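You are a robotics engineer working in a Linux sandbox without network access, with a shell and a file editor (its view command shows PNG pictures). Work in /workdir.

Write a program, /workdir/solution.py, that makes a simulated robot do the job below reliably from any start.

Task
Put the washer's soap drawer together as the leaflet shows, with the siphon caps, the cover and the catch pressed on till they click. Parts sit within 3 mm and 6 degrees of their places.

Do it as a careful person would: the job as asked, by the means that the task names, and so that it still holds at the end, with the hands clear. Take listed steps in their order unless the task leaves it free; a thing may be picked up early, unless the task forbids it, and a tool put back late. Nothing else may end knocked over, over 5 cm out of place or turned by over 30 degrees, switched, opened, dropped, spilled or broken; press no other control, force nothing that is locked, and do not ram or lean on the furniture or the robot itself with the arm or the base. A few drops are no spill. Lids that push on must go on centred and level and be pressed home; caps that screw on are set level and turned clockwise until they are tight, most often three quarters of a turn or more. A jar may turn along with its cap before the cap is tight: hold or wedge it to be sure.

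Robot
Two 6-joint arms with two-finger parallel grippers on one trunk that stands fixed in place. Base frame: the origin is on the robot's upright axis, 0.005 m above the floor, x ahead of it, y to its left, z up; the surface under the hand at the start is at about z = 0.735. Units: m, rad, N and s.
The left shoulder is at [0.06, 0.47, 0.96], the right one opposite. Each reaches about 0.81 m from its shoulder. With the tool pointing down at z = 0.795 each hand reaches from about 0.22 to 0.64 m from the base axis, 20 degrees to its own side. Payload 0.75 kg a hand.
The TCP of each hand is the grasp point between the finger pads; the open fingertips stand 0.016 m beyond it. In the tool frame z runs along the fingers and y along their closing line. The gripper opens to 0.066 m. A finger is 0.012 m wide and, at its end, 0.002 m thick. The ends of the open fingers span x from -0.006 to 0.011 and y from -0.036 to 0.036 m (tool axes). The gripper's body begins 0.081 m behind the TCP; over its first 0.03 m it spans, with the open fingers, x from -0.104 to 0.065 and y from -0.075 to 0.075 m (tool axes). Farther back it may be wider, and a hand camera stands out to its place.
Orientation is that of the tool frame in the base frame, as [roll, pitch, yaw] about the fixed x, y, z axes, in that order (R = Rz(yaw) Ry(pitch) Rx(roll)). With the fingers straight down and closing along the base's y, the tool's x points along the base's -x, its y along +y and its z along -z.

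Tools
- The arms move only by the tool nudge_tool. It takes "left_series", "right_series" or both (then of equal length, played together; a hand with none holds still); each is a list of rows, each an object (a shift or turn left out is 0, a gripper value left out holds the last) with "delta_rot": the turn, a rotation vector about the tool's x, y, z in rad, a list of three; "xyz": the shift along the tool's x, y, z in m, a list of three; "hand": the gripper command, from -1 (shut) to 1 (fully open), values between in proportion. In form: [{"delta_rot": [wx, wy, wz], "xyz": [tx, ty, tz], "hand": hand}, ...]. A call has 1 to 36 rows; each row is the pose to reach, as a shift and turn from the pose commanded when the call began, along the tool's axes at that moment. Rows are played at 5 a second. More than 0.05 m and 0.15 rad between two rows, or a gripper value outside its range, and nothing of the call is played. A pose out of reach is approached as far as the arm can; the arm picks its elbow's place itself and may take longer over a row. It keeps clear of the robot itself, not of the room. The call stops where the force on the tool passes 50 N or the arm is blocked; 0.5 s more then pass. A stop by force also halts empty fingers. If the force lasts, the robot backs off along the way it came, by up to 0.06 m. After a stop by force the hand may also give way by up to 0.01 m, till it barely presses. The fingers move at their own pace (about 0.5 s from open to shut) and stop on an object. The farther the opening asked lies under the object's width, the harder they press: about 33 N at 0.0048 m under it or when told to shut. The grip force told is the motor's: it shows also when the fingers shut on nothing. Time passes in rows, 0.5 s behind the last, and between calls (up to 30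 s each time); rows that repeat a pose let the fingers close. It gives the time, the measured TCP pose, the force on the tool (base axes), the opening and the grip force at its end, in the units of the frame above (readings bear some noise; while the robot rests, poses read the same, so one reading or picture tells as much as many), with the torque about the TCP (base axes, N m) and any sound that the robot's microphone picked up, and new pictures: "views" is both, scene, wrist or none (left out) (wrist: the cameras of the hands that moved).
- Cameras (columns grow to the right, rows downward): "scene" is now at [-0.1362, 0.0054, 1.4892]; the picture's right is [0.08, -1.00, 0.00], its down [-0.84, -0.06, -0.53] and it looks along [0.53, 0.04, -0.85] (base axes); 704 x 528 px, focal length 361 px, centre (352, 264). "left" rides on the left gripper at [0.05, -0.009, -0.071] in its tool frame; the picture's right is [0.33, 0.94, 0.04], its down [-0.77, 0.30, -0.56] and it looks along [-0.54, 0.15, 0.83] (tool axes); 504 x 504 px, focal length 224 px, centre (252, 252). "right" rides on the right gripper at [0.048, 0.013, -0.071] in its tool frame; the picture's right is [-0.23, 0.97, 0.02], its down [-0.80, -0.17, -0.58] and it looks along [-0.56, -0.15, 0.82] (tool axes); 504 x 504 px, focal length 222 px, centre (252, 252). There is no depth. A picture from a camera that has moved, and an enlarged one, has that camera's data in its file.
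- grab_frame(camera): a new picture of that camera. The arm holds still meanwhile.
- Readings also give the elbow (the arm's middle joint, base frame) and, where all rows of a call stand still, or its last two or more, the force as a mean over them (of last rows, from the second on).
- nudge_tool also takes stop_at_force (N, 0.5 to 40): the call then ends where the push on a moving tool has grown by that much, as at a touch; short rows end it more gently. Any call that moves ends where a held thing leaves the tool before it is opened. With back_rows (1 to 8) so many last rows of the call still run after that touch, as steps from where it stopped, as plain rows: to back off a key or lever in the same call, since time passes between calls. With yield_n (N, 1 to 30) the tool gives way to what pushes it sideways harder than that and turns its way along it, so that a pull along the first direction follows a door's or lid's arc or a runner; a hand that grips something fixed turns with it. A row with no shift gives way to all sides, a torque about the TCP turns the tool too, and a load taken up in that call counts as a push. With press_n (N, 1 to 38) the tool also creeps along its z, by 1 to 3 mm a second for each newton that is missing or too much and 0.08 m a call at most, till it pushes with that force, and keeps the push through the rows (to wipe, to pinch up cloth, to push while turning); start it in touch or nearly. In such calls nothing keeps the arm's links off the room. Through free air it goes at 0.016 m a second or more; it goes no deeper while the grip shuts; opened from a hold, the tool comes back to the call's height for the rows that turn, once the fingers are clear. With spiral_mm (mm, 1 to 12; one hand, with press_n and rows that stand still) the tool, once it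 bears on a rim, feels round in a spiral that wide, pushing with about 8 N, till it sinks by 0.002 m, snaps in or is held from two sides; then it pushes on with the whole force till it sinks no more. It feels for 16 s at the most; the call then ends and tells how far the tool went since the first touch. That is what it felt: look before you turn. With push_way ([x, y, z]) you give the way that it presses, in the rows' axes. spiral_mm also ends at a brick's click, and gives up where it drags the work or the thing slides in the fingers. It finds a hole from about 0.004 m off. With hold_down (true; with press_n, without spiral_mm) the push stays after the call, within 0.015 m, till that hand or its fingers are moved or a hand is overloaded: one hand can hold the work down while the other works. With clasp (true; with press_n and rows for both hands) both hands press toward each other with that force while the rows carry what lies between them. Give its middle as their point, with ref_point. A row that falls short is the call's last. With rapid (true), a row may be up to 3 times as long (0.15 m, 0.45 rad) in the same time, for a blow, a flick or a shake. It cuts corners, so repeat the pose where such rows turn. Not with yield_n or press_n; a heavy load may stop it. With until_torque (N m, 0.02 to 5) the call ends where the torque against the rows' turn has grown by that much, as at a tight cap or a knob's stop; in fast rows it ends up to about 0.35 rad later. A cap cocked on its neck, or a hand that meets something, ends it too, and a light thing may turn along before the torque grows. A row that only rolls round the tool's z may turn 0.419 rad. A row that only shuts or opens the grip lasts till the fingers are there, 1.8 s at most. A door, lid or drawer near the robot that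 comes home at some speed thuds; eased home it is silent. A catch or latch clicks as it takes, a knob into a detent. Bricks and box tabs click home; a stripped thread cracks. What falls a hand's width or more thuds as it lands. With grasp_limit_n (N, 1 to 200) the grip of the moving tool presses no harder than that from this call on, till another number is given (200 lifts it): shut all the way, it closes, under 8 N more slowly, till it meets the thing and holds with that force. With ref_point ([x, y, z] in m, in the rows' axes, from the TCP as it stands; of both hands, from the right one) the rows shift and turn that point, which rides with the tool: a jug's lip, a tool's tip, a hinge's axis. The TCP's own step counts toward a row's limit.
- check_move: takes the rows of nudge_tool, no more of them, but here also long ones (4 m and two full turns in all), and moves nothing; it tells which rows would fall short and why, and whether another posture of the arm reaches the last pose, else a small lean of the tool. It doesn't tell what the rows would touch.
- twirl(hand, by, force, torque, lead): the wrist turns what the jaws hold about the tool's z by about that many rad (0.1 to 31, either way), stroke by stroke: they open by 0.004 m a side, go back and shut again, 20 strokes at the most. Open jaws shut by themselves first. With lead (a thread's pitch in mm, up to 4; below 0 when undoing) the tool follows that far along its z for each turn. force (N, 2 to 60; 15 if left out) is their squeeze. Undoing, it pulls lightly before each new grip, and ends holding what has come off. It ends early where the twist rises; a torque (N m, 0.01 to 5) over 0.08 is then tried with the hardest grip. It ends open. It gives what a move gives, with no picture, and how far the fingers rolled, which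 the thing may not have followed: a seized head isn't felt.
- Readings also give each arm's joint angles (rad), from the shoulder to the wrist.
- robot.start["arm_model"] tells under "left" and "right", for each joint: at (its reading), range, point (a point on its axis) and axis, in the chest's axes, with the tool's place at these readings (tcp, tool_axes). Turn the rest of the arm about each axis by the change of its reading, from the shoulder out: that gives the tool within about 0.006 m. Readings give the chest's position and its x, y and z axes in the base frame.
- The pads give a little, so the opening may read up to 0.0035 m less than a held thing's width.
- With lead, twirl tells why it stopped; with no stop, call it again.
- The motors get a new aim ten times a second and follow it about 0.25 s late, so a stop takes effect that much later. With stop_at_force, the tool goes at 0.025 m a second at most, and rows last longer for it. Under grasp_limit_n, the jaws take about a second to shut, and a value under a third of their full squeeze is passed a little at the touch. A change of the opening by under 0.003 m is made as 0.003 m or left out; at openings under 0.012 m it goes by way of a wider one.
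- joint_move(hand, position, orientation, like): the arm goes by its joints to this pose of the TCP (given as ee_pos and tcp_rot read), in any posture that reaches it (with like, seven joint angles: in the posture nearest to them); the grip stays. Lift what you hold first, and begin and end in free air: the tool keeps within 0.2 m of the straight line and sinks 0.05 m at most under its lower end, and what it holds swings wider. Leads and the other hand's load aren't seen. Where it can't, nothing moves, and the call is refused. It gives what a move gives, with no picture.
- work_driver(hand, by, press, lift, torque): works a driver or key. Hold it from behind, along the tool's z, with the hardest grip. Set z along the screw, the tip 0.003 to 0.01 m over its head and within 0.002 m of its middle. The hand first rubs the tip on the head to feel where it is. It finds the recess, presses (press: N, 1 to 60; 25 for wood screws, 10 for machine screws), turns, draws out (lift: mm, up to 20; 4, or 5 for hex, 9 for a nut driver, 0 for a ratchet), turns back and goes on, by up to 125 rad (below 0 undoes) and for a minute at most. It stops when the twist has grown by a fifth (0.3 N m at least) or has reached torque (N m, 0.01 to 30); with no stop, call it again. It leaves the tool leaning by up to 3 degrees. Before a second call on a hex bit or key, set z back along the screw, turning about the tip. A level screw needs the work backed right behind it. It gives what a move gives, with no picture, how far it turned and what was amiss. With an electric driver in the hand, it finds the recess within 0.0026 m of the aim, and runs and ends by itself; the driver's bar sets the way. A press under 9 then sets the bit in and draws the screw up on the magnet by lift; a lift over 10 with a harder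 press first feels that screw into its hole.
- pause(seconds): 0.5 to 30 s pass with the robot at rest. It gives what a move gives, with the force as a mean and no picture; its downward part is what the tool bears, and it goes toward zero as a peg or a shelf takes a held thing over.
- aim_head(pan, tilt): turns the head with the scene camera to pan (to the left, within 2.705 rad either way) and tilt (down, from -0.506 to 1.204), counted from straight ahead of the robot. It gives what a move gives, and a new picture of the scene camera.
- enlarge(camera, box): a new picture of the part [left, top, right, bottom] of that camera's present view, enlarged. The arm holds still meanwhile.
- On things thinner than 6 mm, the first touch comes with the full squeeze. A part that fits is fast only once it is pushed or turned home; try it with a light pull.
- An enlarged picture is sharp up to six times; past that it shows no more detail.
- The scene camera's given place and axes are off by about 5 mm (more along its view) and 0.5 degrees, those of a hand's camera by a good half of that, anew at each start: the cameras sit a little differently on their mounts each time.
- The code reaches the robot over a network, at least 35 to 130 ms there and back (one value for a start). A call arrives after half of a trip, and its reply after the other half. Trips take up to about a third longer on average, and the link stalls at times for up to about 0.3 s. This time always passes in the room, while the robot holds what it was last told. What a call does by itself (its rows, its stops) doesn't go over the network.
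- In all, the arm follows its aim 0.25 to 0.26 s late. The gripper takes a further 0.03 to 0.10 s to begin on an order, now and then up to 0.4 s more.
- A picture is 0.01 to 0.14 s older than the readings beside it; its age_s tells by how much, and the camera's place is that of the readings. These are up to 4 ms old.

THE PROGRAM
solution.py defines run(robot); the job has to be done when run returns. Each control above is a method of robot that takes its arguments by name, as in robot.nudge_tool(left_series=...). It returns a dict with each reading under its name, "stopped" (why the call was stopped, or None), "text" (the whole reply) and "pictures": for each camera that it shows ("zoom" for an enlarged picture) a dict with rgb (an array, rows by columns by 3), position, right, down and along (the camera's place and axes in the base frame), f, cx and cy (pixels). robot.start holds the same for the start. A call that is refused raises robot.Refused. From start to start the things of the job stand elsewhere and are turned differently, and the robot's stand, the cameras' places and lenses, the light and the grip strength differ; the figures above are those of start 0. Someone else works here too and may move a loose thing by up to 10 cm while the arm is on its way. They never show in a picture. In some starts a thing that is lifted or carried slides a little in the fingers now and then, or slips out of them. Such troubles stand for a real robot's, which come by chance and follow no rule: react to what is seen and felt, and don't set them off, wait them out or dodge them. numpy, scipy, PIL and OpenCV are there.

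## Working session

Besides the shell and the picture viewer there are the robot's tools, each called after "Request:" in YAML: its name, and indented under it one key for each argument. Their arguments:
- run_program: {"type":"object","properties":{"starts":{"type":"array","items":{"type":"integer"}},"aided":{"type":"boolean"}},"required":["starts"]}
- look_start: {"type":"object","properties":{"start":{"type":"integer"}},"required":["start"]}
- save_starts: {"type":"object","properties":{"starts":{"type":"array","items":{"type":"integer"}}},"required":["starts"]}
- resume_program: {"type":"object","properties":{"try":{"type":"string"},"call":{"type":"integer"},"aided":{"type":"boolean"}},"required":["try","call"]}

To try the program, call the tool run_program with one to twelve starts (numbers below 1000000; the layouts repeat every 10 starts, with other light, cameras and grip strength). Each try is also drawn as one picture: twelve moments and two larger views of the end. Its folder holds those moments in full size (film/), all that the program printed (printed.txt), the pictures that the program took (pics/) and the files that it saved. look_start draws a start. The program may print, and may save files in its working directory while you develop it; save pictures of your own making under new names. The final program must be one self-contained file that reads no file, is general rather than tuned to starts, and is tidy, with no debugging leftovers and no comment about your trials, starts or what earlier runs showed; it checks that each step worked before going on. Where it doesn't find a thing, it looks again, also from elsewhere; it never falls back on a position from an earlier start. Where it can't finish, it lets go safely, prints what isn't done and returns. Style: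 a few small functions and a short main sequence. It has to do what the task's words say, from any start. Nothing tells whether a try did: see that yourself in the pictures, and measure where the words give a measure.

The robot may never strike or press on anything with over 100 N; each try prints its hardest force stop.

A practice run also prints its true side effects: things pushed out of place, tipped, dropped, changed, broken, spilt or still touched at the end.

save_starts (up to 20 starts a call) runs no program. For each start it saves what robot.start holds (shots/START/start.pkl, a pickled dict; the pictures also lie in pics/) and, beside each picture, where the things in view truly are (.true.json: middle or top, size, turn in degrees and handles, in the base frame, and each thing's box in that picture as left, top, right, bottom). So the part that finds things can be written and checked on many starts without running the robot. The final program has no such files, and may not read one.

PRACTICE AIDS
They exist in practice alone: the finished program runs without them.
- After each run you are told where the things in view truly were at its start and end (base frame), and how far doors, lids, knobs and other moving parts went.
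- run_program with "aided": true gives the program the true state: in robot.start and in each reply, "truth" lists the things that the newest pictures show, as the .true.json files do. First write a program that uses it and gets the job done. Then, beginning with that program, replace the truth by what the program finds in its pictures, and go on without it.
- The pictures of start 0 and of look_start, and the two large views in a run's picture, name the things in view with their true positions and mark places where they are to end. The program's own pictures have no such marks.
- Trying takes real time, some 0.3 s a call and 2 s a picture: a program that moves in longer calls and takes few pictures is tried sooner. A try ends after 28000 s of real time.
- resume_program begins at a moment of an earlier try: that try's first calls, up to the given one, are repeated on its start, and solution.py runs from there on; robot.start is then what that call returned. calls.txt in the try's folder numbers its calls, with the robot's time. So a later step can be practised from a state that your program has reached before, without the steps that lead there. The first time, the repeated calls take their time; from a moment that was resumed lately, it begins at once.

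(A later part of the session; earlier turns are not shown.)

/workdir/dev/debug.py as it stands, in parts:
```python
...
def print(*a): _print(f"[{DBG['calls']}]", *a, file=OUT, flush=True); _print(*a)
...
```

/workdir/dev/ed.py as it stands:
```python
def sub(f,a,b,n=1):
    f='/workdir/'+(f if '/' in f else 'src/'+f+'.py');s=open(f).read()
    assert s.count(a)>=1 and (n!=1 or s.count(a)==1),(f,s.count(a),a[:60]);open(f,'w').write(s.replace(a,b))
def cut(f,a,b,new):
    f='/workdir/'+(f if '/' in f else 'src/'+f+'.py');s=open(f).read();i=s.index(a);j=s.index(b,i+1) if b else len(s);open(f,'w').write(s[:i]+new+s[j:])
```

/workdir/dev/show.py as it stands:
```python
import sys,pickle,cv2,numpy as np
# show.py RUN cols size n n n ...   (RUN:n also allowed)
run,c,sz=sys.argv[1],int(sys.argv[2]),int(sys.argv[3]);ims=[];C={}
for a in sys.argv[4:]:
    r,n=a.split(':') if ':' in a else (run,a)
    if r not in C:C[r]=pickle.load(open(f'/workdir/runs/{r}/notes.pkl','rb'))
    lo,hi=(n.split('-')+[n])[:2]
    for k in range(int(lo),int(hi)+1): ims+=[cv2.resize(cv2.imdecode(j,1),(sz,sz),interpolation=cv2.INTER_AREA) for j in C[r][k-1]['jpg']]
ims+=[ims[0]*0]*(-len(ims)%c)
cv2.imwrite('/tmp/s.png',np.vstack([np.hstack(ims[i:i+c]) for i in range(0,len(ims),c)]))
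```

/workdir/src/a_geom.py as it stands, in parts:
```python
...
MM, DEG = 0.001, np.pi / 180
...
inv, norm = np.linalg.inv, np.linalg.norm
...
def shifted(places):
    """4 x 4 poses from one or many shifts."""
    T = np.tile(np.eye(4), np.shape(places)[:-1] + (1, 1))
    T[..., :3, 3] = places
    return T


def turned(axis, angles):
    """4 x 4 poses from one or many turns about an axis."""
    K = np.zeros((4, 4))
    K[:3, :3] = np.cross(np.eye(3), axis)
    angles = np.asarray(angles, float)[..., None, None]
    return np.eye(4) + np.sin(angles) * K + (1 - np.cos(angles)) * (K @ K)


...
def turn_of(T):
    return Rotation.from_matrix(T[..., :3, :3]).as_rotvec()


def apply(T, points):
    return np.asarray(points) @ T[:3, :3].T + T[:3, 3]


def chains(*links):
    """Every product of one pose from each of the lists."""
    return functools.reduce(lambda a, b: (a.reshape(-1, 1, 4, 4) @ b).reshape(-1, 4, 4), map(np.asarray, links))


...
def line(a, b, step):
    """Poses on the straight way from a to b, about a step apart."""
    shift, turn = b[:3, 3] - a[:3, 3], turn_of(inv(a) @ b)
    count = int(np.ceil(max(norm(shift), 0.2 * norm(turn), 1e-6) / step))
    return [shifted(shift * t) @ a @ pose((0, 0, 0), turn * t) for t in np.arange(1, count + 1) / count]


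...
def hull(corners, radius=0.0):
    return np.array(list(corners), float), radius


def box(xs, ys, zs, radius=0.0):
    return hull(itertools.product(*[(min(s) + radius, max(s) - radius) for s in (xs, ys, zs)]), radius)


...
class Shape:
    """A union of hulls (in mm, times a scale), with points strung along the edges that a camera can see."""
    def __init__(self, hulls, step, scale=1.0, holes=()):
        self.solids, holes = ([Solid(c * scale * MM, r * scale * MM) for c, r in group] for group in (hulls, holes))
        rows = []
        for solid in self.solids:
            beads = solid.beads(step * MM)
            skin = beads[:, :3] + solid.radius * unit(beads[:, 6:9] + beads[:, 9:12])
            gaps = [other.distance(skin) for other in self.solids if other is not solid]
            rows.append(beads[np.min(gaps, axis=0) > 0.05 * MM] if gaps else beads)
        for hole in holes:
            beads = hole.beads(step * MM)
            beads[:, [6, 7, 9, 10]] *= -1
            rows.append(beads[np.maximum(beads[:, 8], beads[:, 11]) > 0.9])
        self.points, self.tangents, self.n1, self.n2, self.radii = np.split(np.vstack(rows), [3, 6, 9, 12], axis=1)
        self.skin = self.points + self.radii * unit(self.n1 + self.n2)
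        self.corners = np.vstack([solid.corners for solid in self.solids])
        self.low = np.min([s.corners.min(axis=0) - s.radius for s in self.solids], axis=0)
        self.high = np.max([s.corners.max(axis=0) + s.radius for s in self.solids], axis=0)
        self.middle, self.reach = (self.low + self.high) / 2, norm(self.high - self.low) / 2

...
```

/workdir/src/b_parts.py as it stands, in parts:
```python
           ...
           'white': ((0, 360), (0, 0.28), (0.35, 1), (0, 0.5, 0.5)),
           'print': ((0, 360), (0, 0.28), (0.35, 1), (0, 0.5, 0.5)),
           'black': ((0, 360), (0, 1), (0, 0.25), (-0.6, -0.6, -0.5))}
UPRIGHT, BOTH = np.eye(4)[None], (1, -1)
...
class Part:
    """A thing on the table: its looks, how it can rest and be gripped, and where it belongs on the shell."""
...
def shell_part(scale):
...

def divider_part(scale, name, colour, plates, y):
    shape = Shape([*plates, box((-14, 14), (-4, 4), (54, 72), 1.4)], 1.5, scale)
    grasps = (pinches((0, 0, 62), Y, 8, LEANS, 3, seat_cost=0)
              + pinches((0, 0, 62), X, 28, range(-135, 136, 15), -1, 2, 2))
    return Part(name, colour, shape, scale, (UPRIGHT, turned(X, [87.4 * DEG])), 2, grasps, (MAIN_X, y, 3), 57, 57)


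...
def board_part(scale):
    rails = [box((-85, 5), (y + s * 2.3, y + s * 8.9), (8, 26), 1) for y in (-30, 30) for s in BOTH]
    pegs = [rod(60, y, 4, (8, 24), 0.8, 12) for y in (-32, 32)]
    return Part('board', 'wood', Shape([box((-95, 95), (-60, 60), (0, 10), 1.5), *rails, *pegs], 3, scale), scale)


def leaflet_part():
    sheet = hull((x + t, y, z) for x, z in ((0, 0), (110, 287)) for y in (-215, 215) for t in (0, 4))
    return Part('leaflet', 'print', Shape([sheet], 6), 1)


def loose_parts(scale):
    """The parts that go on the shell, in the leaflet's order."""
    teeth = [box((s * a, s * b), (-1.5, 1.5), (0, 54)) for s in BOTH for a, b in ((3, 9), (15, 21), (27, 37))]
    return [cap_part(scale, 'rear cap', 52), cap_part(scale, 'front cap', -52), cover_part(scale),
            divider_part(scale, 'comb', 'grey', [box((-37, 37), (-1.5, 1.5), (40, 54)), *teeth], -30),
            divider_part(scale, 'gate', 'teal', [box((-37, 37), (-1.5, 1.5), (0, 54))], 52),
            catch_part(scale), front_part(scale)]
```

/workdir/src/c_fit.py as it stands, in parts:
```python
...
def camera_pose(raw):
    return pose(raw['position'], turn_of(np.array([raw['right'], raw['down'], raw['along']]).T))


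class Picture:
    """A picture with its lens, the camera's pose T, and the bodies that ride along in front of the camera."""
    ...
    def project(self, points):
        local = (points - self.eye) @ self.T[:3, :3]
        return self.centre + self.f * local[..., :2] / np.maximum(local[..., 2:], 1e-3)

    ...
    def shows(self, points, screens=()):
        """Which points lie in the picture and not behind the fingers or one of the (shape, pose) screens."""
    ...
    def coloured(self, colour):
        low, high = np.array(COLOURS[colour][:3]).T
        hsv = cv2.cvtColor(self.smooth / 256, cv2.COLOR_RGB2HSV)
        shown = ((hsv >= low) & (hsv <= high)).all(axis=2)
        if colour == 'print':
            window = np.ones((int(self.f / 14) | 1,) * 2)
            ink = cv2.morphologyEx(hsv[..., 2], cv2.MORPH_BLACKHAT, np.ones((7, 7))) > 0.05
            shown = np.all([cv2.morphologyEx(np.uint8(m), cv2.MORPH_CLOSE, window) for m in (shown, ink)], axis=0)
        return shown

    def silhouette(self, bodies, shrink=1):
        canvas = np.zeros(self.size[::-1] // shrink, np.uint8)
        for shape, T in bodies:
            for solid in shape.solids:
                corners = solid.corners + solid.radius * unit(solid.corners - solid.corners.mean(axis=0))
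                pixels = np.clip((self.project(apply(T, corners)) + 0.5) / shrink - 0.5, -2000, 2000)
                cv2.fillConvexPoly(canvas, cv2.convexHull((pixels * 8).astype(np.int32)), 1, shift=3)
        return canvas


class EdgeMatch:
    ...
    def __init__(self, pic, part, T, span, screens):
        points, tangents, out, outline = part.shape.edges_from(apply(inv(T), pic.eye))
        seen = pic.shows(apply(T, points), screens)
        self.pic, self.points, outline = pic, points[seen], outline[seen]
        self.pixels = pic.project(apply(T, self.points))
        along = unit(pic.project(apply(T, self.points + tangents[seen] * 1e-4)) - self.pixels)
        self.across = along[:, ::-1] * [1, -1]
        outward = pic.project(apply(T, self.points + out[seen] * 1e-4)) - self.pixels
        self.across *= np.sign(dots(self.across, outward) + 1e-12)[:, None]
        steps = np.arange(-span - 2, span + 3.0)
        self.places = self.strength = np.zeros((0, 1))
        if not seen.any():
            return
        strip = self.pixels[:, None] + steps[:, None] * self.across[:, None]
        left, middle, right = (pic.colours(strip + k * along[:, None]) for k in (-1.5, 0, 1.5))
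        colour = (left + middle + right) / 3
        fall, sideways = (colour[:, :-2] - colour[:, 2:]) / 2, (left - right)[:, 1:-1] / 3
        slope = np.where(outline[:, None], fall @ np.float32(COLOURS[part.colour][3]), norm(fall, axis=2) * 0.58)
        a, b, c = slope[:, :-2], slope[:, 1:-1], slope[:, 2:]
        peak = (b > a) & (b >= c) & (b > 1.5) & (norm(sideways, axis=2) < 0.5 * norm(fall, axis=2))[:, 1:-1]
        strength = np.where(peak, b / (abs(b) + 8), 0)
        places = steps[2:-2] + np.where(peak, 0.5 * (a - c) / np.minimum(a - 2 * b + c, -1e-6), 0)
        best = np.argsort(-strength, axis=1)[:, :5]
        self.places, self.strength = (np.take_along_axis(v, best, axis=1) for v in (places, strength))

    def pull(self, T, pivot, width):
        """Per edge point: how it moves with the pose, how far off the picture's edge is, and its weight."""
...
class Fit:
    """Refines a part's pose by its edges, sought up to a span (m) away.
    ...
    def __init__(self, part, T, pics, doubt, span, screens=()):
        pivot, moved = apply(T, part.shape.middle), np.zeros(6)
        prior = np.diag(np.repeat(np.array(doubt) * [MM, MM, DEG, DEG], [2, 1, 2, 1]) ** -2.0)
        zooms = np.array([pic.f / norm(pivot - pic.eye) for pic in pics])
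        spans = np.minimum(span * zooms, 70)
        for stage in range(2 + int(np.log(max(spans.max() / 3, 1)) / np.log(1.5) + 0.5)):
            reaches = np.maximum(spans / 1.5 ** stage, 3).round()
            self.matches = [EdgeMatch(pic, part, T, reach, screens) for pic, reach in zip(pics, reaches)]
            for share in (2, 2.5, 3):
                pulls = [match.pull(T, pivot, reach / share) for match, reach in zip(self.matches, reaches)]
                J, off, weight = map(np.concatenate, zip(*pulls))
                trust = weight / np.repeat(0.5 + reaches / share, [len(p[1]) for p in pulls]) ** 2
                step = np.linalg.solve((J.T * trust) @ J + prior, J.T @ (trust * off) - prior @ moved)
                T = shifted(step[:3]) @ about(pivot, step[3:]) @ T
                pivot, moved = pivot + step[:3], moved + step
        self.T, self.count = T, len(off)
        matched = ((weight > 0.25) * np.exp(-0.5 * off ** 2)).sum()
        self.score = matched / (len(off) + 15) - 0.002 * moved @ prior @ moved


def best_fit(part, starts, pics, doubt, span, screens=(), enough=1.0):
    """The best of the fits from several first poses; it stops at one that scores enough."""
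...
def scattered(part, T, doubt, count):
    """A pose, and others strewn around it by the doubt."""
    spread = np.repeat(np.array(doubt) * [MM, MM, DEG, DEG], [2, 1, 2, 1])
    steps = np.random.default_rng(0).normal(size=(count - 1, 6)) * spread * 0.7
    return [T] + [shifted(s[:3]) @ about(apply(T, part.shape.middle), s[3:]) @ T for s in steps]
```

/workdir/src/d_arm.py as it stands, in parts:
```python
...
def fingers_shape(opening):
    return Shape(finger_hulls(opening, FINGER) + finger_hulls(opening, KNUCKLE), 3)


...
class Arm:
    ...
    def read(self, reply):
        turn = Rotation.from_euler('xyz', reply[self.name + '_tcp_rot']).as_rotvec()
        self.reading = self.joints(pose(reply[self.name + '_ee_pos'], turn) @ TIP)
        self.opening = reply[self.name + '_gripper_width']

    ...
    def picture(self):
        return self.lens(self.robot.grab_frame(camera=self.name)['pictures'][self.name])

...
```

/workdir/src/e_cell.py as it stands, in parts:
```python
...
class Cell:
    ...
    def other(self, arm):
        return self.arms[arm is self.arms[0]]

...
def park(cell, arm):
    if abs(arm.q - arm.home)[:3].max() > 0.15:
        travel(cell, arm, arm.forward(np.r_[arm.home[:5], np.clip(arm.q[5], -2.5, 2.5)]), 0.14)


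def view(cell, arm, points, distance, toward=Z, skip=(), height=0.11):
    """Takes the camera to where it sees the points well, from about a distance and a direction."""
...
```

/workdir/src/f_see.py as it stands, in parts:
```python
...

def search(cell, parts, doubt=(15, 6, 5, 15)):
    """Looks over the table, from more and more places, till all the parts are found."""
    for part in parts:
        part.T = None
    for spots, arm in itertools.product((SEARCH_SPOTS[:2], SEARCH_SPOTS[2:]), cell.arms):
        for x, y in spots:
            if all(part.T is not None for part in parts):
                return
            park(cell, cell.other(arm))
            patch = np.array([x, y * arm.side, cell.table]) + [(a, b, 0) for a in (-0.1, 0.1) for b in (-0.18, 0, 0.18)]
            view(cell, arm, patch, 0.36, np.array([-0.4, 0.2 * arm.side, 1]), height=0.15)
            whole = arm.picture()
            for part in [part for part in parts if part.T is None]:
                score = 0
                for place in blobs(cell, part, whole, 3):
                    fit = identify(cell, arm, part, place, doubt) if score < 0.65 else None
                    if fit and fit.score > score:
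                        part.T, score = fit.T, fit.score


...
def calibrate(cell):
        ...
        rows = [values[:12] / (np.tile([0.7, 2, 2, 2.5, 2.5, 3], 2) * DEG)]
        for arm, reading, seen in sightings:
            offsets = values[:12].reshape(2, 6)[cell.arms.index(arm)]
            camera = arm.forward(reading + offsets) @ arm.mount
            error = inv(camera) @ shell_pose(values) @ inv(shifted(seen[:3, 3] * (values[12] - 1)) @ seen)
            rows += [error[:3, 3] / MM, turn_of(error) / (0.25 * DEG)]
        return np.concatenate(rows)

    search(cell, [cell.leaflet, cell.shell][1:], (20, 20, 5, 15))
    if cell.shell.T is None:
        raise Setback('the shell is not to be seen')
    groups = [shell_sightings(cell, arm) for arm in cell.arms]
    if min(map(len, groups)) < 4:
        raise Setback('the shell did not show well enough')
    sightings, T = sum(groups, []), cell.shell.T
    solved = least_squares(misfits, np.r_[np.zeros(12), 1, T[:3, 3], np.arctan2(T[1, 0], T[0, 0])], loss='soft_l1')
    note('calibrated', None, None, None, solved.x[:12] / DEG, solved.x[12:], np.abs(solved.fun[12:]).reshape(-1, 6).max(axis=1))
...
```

```bash
cd /workdir && ls runs/013_start0; cat runs/013_start0/out.txt | cut -c1-220 | tail -95
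```

```text
calls.txt
film
film.png
n
notes.pkl
out.txt
pics
printed.txt
solution.py
[4] #1 identify shell 0.64/980 err[ -1   1 -15] yaw 96/96 tilt 2/0 0.942
[5] #2 identify shell 0.34/939 err[ 263 -232   29] yaw 89/96 tilt 9/0 0.697
[6] #3 identify shell 0.25/794 err[ 283 -175   23] yaw 174/96 tilt 6/0 0.873
[8] #4 fingers  0.77/117  [ 3.41  0.94 -5.91]
[9] #5 sighting  0.74/1217 
[11] #6 sighting  0.78/1030 
[13] #7 sighting  0.71/1079 
[15] #8 sighting  0.73/1068 
[17] #9 sighting  0.75/1207 
[19] #10 sighting  0.74/1133 
[21] #11 sighting  0.75/1137 
[24] #12 fingers  0.86/134  [-1.08  0.1   3.14]
[25] #13 sighting  0.90/1090 
[27] #14 sighting  0.83/925 
[30] #15 sighting  0.88/1036 
[32] #16 sighting  0.87/1060 
[34] #17 sighting  0.84/1041 
[36] #18 sighting  0.86/1071 
[38] #19 sighting  0.90/1043 
[38] calibrated  [ 0.62 -0.08  0.09 -0.34 -1.74 -0.23 -0.09  0.2  -0.29  1.04  0.43 -1.46] [0.96 0.51 0.12 0.73 1.69] [0.28 0.27 2.2  1.24 0.64 1.07 1.09 1.02 2.01 1.02 0.55 0.4  1.08 0.92]
[44] #20 identify leaflet 0.47/231 err[143 -22   7] yaw 162/-92 tilt 7/0 0.52
[45] #21 identify board 0.74/379 err[ 4  3 -1] yaw -67/-68 tilt 0/0 0.717
[46] #22 identify front 0.51/142 err[ 203 -477   -4] yaw -82/-178 tilt 9/0 0.876
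[47] #23 identify front 0.48/135 err[ 380 -386    4] yaw -77/-178 tilt 9/0 0.892
[48] #24 identify front 0.45/167 err[ 199 -444    0] yaw -94/-178 tilt 3/0 0.947
[49] #25 identify cover 0.82/116 err[ 0  5 -3] yaw 89/-92 tilt 0/0 0.936
[50] #26 identify comb 0.31/225 err[ 12   6 -17] yaw -60/121 tilt 12/0 0.982
[51] #27 identify comb 0.37/306 err[392  48 -10] yaw -174/121 tilt 4/0 0.431
[52] #28 identify comb 0.28/199 err[365  51  -9] yaw 26/121 tilt 8/0 0.499
[53] #29 identify gate 0.74/173 err[ 3  2 -2] yaw 113/112 tilt 0/0 0.969
[54] #30 identify rear cap 0.41/88 err[191  79   6] yaw 24/-24 tilt 3/85 0.905
[55] #31 identify rear cap 0.39/87 err[186  79   9] yaw -19/-24 tilt 2/85 0.904
[56] #32 identify rear cap 0.34/106 err[254  59  -9] yaw 79/-24 tilt 86/85 0.954
[57] #33 identify front cap 0.39/87 err[189  79   8] yaw 168/-24 tilt 3/85 0.902
[58] #34 identify front cap 0.40/87 err[186  79   9] yaw -19/-24 tilt 3/85 0.896
[59] #35 identify front cap 0.32/106 err[254  59  -9] yaw 80/-24 tilt 86/85 0.954
[60] #36 identify catch 0.73/163 err[ 3  3 -1] yaw 51/48 tilt 96/90 0.932
[63] #37 identify leaflet 0.40/287 err[-56 -47 -23] yaw -18/-92 tilt 2/0 0.706
[64] #38 identify leaflet 0.46/178 err[ -43 -140  -10] yaw 95/-92 tilt 11/0 0.712
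[65] #39 identify leaflet 0.37/72 err[-38 197  -9] yaw -20/-92 tilt 10/0 0.364
[69] #40 identify rear cap 0.68/106 err[ 9  7 -7] yaw 66/-49 tilt 88/85 0.981
[70] #41 identify front cap 0.28/96 err[197 160   2] yaw -157/-24 tilt 77/85 0.891
[71] #42 identify front cap 0.27/96 err[203 165  -5] yaw -168/-24 tilt 84/85 0.883
[77] #43 identify leaflet 0.74/45 err[-142   -6   -4] yaw 178/-92 tilt 1/0 0.532
[79] #44 identify comb 0.51/204 err[ 13 -16 -13] yaw -58/121 tilt 11/0 0.64
[80] #45 identify comb 0.19/392 err[129 433  -9] yaw 60/121 tilt 6/0 0.318
[92] #46 identify front cap 0.83/112 err[ 4  6 -2] yaw 79/-24 tilt 84/85 0.99
[92] [{'name': 'leaflet', 'centre': [0.859, 0.008, 0.878], 'size': [0.452, 0.207, 0.285], 'yaw': -92.0, 'tilt': 0, 'foot_top_z': [0.735, 1.02]}]
[92] missing []
[92] station  115 [(np.float64(5.3), array([ 0.3 , -0.08]), 6), (np.float64(5.3), array([ 0.3 , -0.05]), 6), (np.float64(5.4), array([ 0.33, -0.08]), -173)]
[92] plan shell left 5.87 4 [(0, 4, 1, 0.3, 14, array([0.51, 0.12])), (1, 4, 1, 5.6, 14, array([ 0.3 , -0.05]))] 0
[96] #47 measure shell 0.79/774 err[ 2  3 -1] yaw 96/96 tilt 0/0 moved [0.24 0.03 0.02] [ 0.07  0.01 -0.07]
[98] #48 measure shell 0.76/656 err[2 3 0] yaw 96/96 tilt 0/0 moved [0.07 0.24 0.76] [ 0.01 -0.05 -0.05]
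[102] at grasp shell [-0.42 -0.44 -0.19]
[103] closed shell 2.3 2.88
[105] #49 measure shell 0.80/420 err[ 2  3 -1] yaw 96/96 tilt 1/1 moved [-0.32 -0.26 -0.44] [-0.38  0.36 -0.06]
[108] #50 measure shell 0.80/419 err[ 2  2 -1] yaw 6/6 tilt 1/1 moved [0.17 0.06 0.  ] [ 0.03 -0.21 -0.01]
[110] down  [-0.06 -0.75 -0.23]
[113] plan front cap right 3.43 27 [(0, 7, 0, 2.3, 39, array([ 0.73, -0.23])), (1, 7, 0, 1.1, 44, array([ 0.34, -0.1 ]))] 0
[118] #51 measure front cap 0.79/108 err[3 6 0] yaw 80/-24 tilt 84/85 moved [-0.91 -0.63  1.69] [ 0.33 -0.14  0.33]
[120] #52 measure front cap 0.76/109 err[3 6 0] yaw 80/-24 tilt 84/85 moved [ 0.15 -0.13  0.07] [-0.1   0.02 -0.03]
[124] at grasp front cap [0.35 1.74 0.66]
[125] closed front cap 23.2 25
[127] #53 measure front cap 0.75/106 err[4 5 1] yaw -18/-19 tilt 84/84 moved [-0.51  0.62  0.52] [-0.33 -0.12  2.38]
[130] #54 measure front cap 0.69/106 err[4 2 0] yaw -136/-137 tilt 29/29 moved [ 0.14  0.19 -0.09] [ 0.08 -0.1   0.54]
[133] #55 measure front cap 0.65/95 err[ 2  1 -2] yaw -132/-137 tilt 30/29 moved [-1.46 -1.8  -1.39] [ 1.1  -1.08  3.69]
[133] noview
[137] #56 measure front cap 0.75/106 err[4 6 1] yaw -20/-22 tilt 84/84 moved [-0.08 -0.06  0.24] [0.01 0.23 0.19]
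[139] down  [2.77 1.34 2.1 ]
[142] plan cover left 1.88 12 [(0, 4, 1, 0.4, 15, array([0.51, 0.27])), (1, 4, 1, 1.4, 15, array([ 0.34, -0.05]))] 0
[147] #57 measure cover 0.88/219 err[ 0  2 -1] yaw 89/-92 tilt 0/0 moved [ 0.39 -2.2   2.14] [-0.16  0.36  0.01]
[149] #58 measure cover 0.86/182 err[ 1  2 -1] yaw 89/-92 tilt 0/0 moved [ 0.25  0.19 -0.07] [-0.15  0.06  0.06]
[153] at grasp cover [ 0.15  0.22 -0.32]
[154] closed cover 10.4 11.5
[156] #59 measure cover 0.82/137 err[1 2 0] yaw 89/-92 tilt 1/0 moved [0.15 0.01 0.11] [-0.03 -0.23  0.  ]
[159] #60 measure cover 0.77/137 err[1 3 0] yaw -6/174 tilt 45/45 moved [ 0.04  0.03 -0.08] [-0.19 -0.15  0.19]
[162] #61 measure cover 0.55/404 err[1 5 3] yaw -7/174 tilt 44/45 moved [0.43 2.35 2.73] [-0.36  1.09 -1.4 ]
[162] noview
[166] #62 measure cover 0.83/138 err[1 3 0] yaw 89/-92 tilt 1/0 moved [ 0.18 -0.01  0.01] [-0.49  0.12 -0.19]
[168] down  [ 3.84 -2.09  2.24]
[171] plan comb right 4.72 51 [(0, 13, 0, 3.3, 34, array([ 0.52, -0.08])), (1, 13, 0, 1.4, 45, array([ 0.27, -0.08]))] 0
[175] #63 measure comb 0.31/349 err[ 16 -14 -11] yaw -59/121 tilt 12/0 moved [2.54 2.24 2.06] [-0.96 -0.69 -0.56]
[175] setback the comb is not where it was
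[175] end real 254 cpu 28 clock 383.8
```

```bash
cd /workdir && python3 - <<'E'
import json,glob
for s in range(20):
    for f in glob.glob(f'shots/{s}/**/*scene*.true.json',recursive=True)[:1]:
        d=json.load(open(f)); t=d if isinstance(d,list) else d.get('things')
        print(s,[(x['centre'],x['size'],x['yaw']) for x in t if x['name']=='leaflet'], sorted({x['name'] for x in t}-{'leaflet','soap drawer shell','softener cover','liquid gate','powder comb','drawer front','drawer catch','slotted board','siphon cap'}))
E
ls shots/0 shots/0/*; python3 dev/show.py 013_start0 4 380 20 22 26 30 37 38 43 44 && echo ok
```

```text
0 [] []
1 [] []
2 [] []
3 [] []
4 [] []
5 [] []
6 [] []
7 [] []
8 [] []
9 [] []
10 [] []
11 [] []
12 [] []
13 [] []
14 [] []
15 [] []
16 [] []
17 [] []
18 [] []
19 [] []
shots/0/start.pkl

shots/0:
pics
start.pkl

shots/0/pics:
000_left.json
000_left.png
000_left.true.json
000_right.json
000_right.png
000_right.true.json
000_scene.json
000_scene.png
000_scene.true.json
ok
```

View /tmp/s.png

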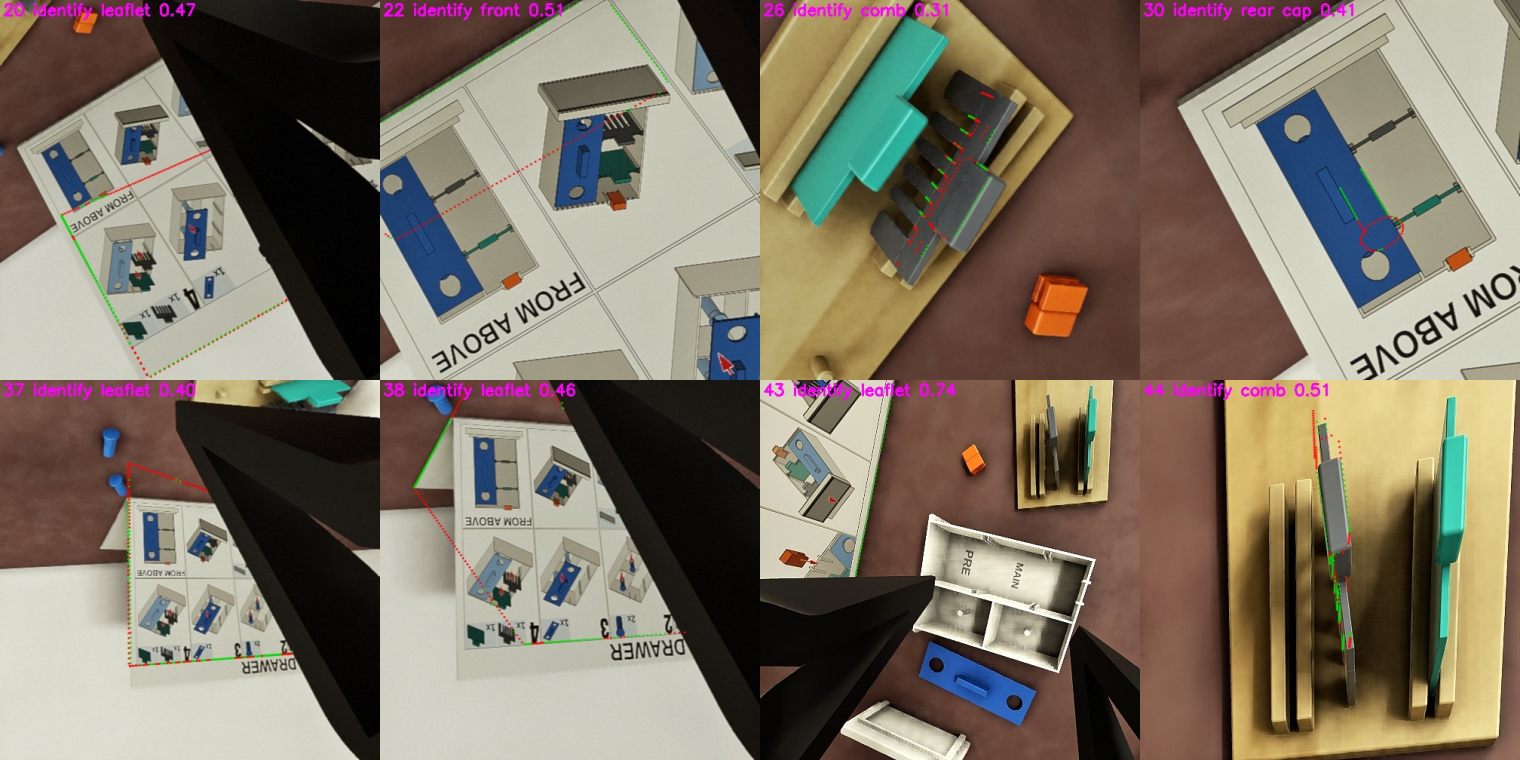

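```bash
cd /workdir && cat src/*.py > /tmp/lib.py && python3 - <<'E'
import sys,pickle; sys.path.insert(0,'/tmp')
from lib import *
ims=[]
for s in range(12):
    st=pickle.load(open(f'shots/{s}/start.pkl','rb')); raw=st['pictures']['scene']
    p=Picture(raw,camera_pose(raw)); m=p.coloured('print'); im=p.rgb.copy()
    im[m]=(im[m]*0.7+[0,70,0]).astype(np.uint8)
    for y in (-0.226,0.226):
        u=p.project(np.array([[0.756,y,0.74],[0.86,y,1.025]])); cv2.line(im,tuple(u[0].astype(int)),tuple(u[1].astype(int)),(255,0,0),1)
    ims.append(im[:300,100:600,::-1]); print(s,np.round(raw['position'],2),raw['f'],st['head pan, tilt'] if 'head pan, tilt' in st else '')
cv2.imwrite('/tmp/s.png',np.vstack([np.hstack(ims[i:i+3]) for i in range(0,12,3)]))
print(st.keys())
E
```

```text
0 [-0.14  0.01  1.49] 361.3 [0.077, 1.009]
1 [-2.22 -1.14  2.19] 725.3 
2 [-0.91 -1.6   1.86] 725.3 
3 [-0.12  0.02  1.51] 323.5 [0.236, 0.744]
4 [-0.14 -0.01  1.49] 263.5 [-0.072, 0.998]
5 [-0.77 -1.58  1.64] 725.3 
6 [-0.15 -1.04  2.28] 725.3 
7 [-1.5  -1.48  1.98] 725.3 
8 [-0.39 -1.45  2.23] 725.3 
9 [-0.99 -1.77  2.07] 725.3 
10 [-0.54 -1.59  2.27] 725.3 
11 [-0.78 -1.27  2.02] 725.3 
dict_keys(['stopped', 'text', 'clock', 'left_ee_pos', 'left_tcp_rot', 'left_ft_force', 'left_wrist_torque', 'left_gripper_width', 'left_grasp_force', 'left_joint angles', 'left_elbow', 'right_ee_pos', 'right_tcp_rot', 'right_ft_force', 'right_wrist_torque', 'right_gripper_width', 'right_grasp_force', 'right_joint angles', 'right_elbow', 'chest position', 'chest axes', 'pictures', 'arm_model'])
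```

View /tmp/s.png

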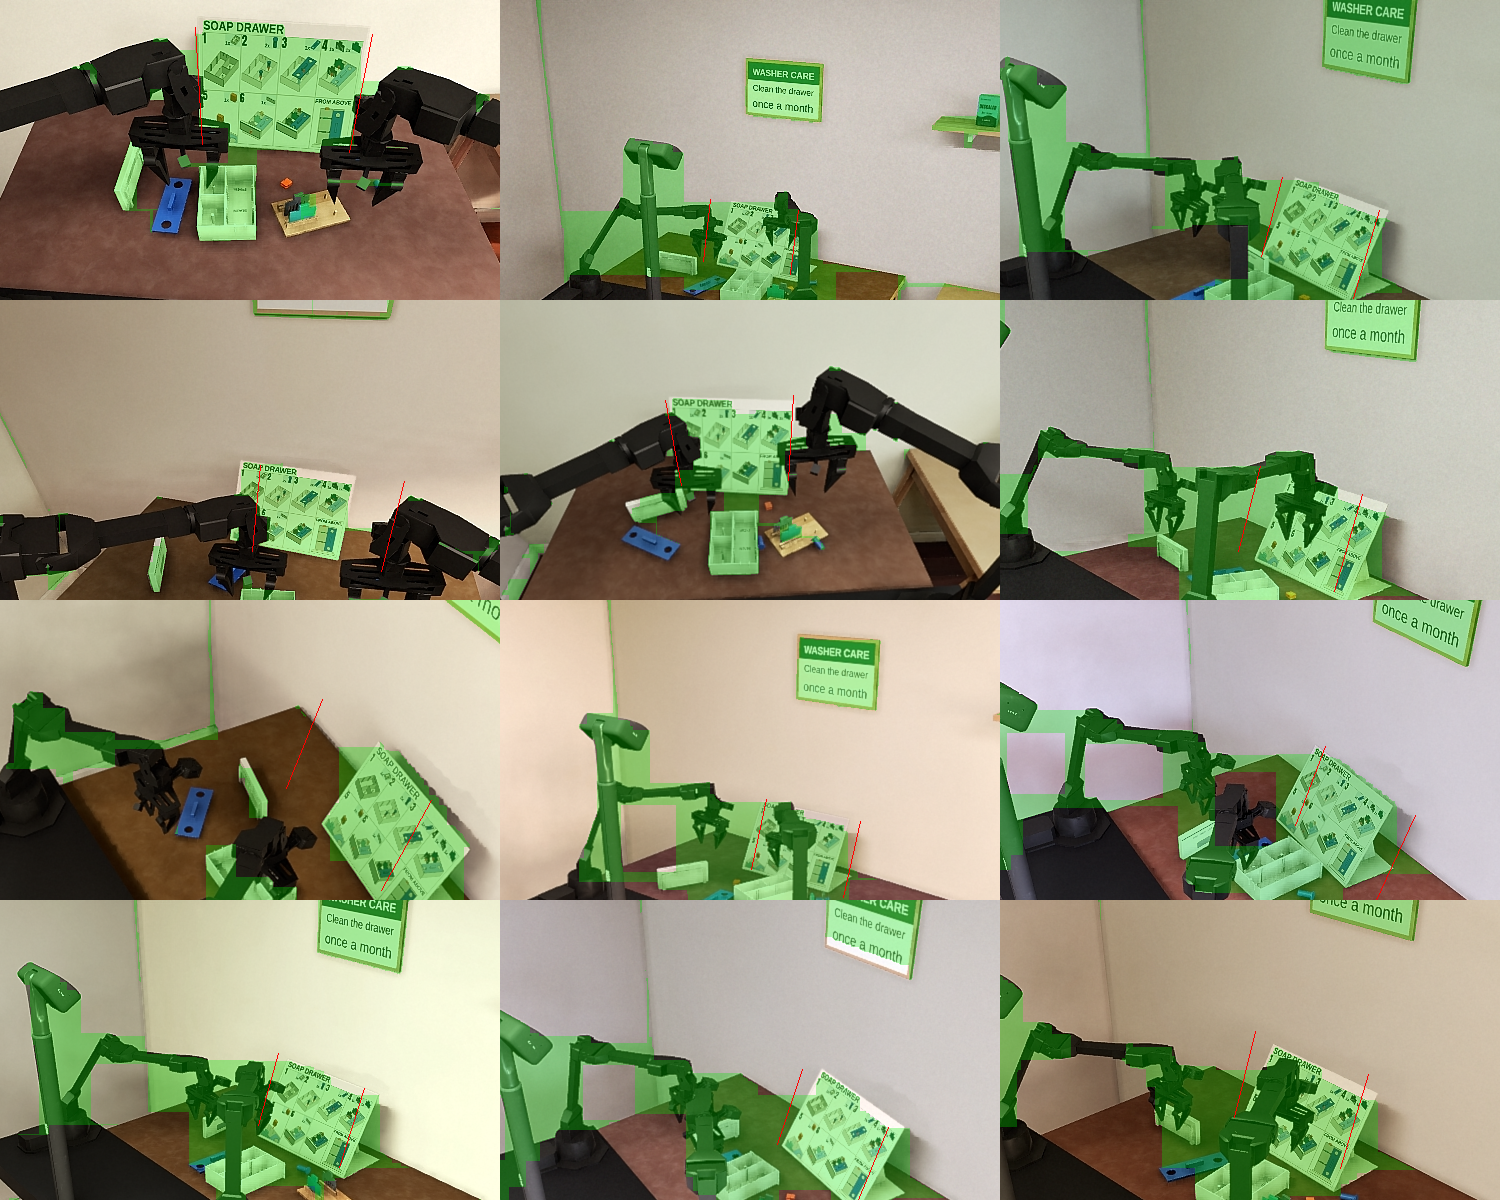

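```bash
cd /workdir && python3 - <<'E'
exec(open('dev/ed.py').read())
sub('b_parts',"           'print': ((0, 360), (0, 0.28), (0.35, 1), (0, 0.5, 0.5)),\n","")
cut('b_parts',"def leaflet_part():","def loose_parts","""def leaflet_part():
    stand = hull((x, y, z) for x, z in ((0, 0), (104, 285), (207, 0)) for y in (-222, 222))
    return Part('leaflet', 'white', Shape([stand], 6), 1)


""")
cut('b_parts',"    teeth = [box(","    return [cap_part","""    teeth = [blade(a, b) for a, b in ((-37, -24.5), (-19, -14), (-8, -3), (3, 8), (14, 19), (24.5, 37))]
""")
sub('b_parts',"[box((-37, 37), (-1.5, 1.5), (40, 54)), *teeth]","[box((-37, 37), (-1.5, 1.5), (36, 54)), *teeth]")
sub('b_parts',"[box((-37, 37), (-1.5, 1.5), (0, 54))]","[blade(-37, 37)]")
sub('b_parts',"def divider_part(","""def blade(a, b):
    return hull((x, y, z) for x, z in ((a + 2, 0), (a, 4), (a, 54), (b, 54), (b, 4), (b - 2, 0)) for y in (-1.5, 1.5))


def divider_part(""")
cut('c_fit',"        shown = ((hsv >= low)","    def silhouette","""        return ((hsv >= low) & (hsv <= high)).all(axis=2)

""")
sub('c_fit',"                trust = weight / np.repeat(0.5 + reaches / share, [len(p[1]) for p in pulls]) ** 2\n",
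"""                trust = weight / np.repeat(0.5 + reaches / share, [len(p[1]) for p in pulls]) ** 2
                trust *= min(1, 400 / reaches.max() / (len(off) + 1))
""")
sub('f_see',"def search(cell",'''def find_leaflet(cell):
    """Finds the leaflet by its bright rim against the table, so that its drawings are not taken for parts."""
    places = itertools.product(np.arange(0.58, 0.95, 0.008), np.arange(-0.4, 0.4, 0.015), [cell.table])
    poses = chains(shifted(list(places)), turned(Z, np.arange(-20, 21, 2) * DEG))
    rim = [[(3, y, 8), (-8, y, 0)] for y in range(-210, 211, 30)]
    rim += [[(0.365 * z, s * 210, z), (0.365 * z - 8, s * 235, z)] for z in (10, 30, 50, 70) for s in BOTH]
    scores = np.zeros(len(poses))
    for arm in cell.arms:
        park(cell, cell.other(arm))
        view(cell, arm, np.array([(0.75, y, cell.table) for y in np.linspace(-0.4, 0.4, 17)]), 0.5, Z - X, height=0.15)
        pic = arm.picture()
        white = np.where(pic.silhouette(pic.fingers), np.nan, pic.coloured('white'))
        white = np.pad(white, 1, constant_values=np.nan)
        for pair in np.array(rim) * MM:
            pixels = pic.project(pair @ poses[:, :3, :3].swapaxes(1, 2) + poses[:, None, :3, 3])
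            columns, rows = np.clip(pixels + 1.5, 0, pic.size + 1).astype(int).T
            scores += np.nan_to_num(np.subtract(*white[rows, columns]))
    cell.leaflet.T = poses[scores.argmax()] if scores.max() > 14 else None
    note('leaflet', cell.leaflet, pic, Fit(cell.leaflet, poses[scores.argmax()], [pic], (.001,) * 4, .001), scores.max())


def search(cell''')
sub('f_see',"search(cell, [cell.leaflet, cell.shell][1:], (20, 20, 5, 15))","search(cell, [cell.shell], (20, 20, 5, 15))")
sub('f_see',"doubt=(15, 6, 5, 15)","doubt=(15, 4, 3, 15)")
E
cat > dev/off.py <<'E'
# offline helpers: exec(open('dev/off.py').read())
import glob,pickle,sys
exec(''.join(open(f).read() for f in sorted(glob.glob('/workdir/src/*.py'))))
np.set_printoptions(precision=2, suppress=True, linewidth=200)
def note(*a): pass
_N={}
def load(run,n):
    if run not in _N: _N[run]=pickle.load(open(glob.glob(f'/workdir/runs/{run}*/notes.pkl')[0] if '_' not in run else f'/workdir/runs/{run}/notes.pkl','rb'))
    d=_N[run][n-1]; pics=[]
    for p in d['pics']:
        T,o,m=min(d['hands'],key=lambda h:norm((h[0]@h[2]-p['T'])[:3,3]))
        pics.append(Picture(dict(p,rgb=cv2.imdecode(p['jpg'],1)),p['T'],[(fingers_shape(round(o/MM)),inv(m))]))
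    return d,pics
def parts(s): return {p.name:p for p in [shell_part(s),board_part(s),leaflet_part(),*loose_parts(s)]}
def draw(fit,txt='',z=1):
    ims=[]
    for m in fit.matches:
        im=cv2.resize(m.pic.rgb,None,fx=z,fy=z,interpolation=cv2.INTER_CUBIC); J,off,w=m.pull(fit.T,np.zeros(3),1)
        for u,o,ww in zip(m.pic.project(apply(fit.T,m.points)),off,w):
            cv2.circle(im,tuple((((u+.5)*z-.5)*16).astype(int).tolist()),14,(0,220,0) if ww>.25 and abs(o)<1.2 else (255,0,0),-1,cv2.LINE_AA,4)
        cv2.putText(im,f'{txt} {fit.score:.2f}',(4,20),0,.7,(255,0,255),2); ims.append(im)
    return ims
def mont(ims,c,sz=None):
    ims=[cv2.resize(i,(sz,sz),interpolation=cv2.INTER_AREA) if sz else i for i in ims]; ims+=[ims[0]*0]*(-len(ims)%c)
    cv2.imwrite('/tmp/s.png',np.vstack([np.hstack(ims[i:i+c]) for i in range(0,len(ims),c)])[...,::-1])
E
rm -f /tmp/s.png; python3 - <<'E'
exec(open('dev/off.py').read())
ims=[]
for n in (26,44,63):
    d,pics=load('013',n); P=parts(d['scale']); c=P['comb']
    T=shifted([.508,-.060,d['table']+.01])@turned(Z,121*DEG)
    f=best_fit(c,scattered(c,T,(3,3,2,2),10),pics,(15,4,3,15),.005,[(P['gate'].shape,load('013',63)[0]['world']['gate'])])
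    print(f.score,apply(f.T,c.shape.middle)*1000,turn_of(f.T@inv(T))/DEG); ims+=draw(f)
mont(ims,3)
E
```

```text
0.4914711994305695 [508.27 -60.08 778.07] [ 0.05  0.03 -0.11]
0.562108998608713 [510.25 -58.99 777.6 ] [-3.7   0.19 -1.12]
0.577093405008997 [508.24 -56.1  779.44] [-0.1  -0.65 -0.55]
```

View /tmp/s.png

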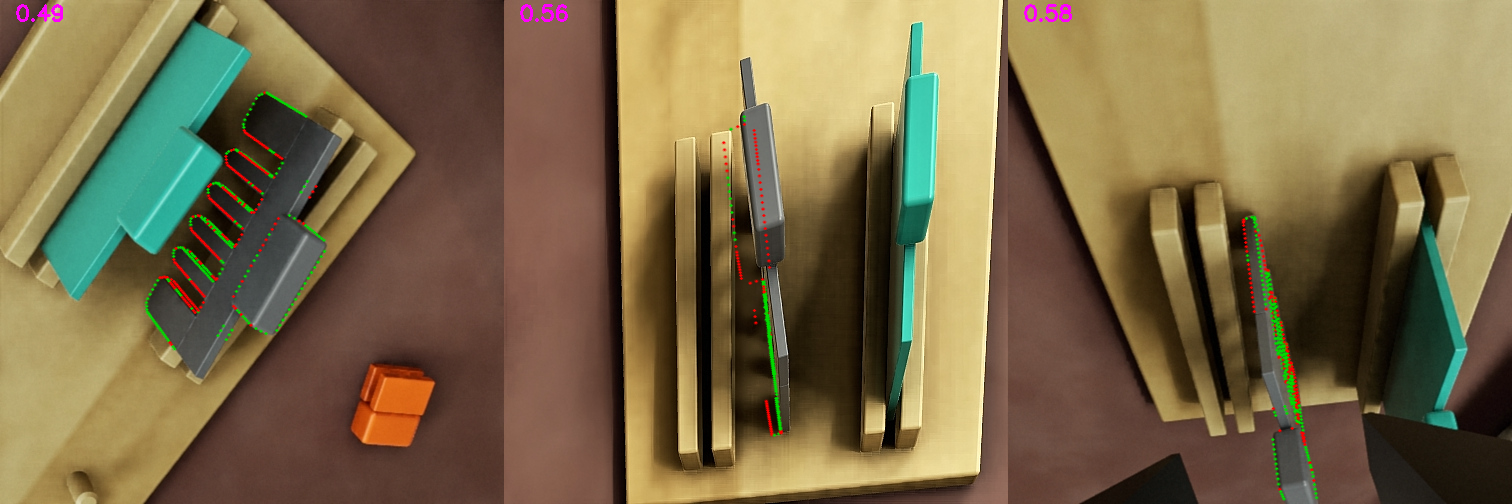

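```bash
cd /workdir && python3 - <<'E'
exec(open('dev/ed.py').read())
cut('b_parts',"def blade(a, b):","def divider_part","""def blade(a, b, top):
    return hull((x, y, z) for x, z in ((a + 2, 0), (a, 4), (a, top), (b, top), (b, 4), (b - 2, 0)) for y in (-1.5, 1.5))


""")
sub('b_parts',"blade(a, b) for","blade(a, b, 36.5) for"); sub('b_parts',"blade(-37, 37)","blade(-37, 37, 54)")
sub('a_geom',"        rows = []\n        for solid in self.solids:","        self.step, rows = step * MM, []\n        for solid in self.solids:")
sub('c_fit',"        seen = pic.shows(apply(T, points), screens)\n","""        seen = np.flatnonzero(pic.shows(apply(T, points), screens))
        seen = seen[np.argsort(~outline[seen], kind='stable')]
        spacing = 0.7 * part.shape.step * pic.f / norm(apply(T, part.shape.middle) - pic.eye)
        seen = seen[np.unique(pic.project(apply(T, points[seen])) // spacing @ [1, 1000], return_index=True)[1]]
""")
sub('c_fit',"if not seen.any():\n            return","if not len(seen):\n            return")
E
rm -f /tmp/s.png; python3 - <<'E'
exec(open('dev/off.py').read())
ims=[]
for n in (26,44,63):
    d,pics=load('013',n); P=parts(d['scale']); c=P['comb']
    T=shifted([.508,-.060,d['table']+.01])@turned(Z,121*DEG)
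    f=best_fit(c,scattered(c,T,(3,3,2,2),10),pics,(15,4,3,15),.005,[(P['gate'].shape,load('013',63)[0]['world']['gate'])])
    print(f.score,apply(f.T,c.shape.middle)*1000,turn_of(f.T@inv(T))/DEG); ims+=draw(f)
    if n==26: big=[draw(f,z=2)[0][160:160+620,200:200+620], cv2.resize(pics[0].rgb,None,fx=2,fy=2,interpolation=cv2.INTER_CUBIC)[160:780,200:820]]
mont(ims+big,3,504)
E
```

```text
0.5347626436979599 [508.41 -60.06 777.72] [-0.02 -0.05  0.01]
0.4733447525129432 [507.31 -62.2  778.21] [-0.76  1.01 -0.06]
0.5947837401813577 [508.37 -56.75 780.1 ] [ 0.81  0.09 -0.16]
```

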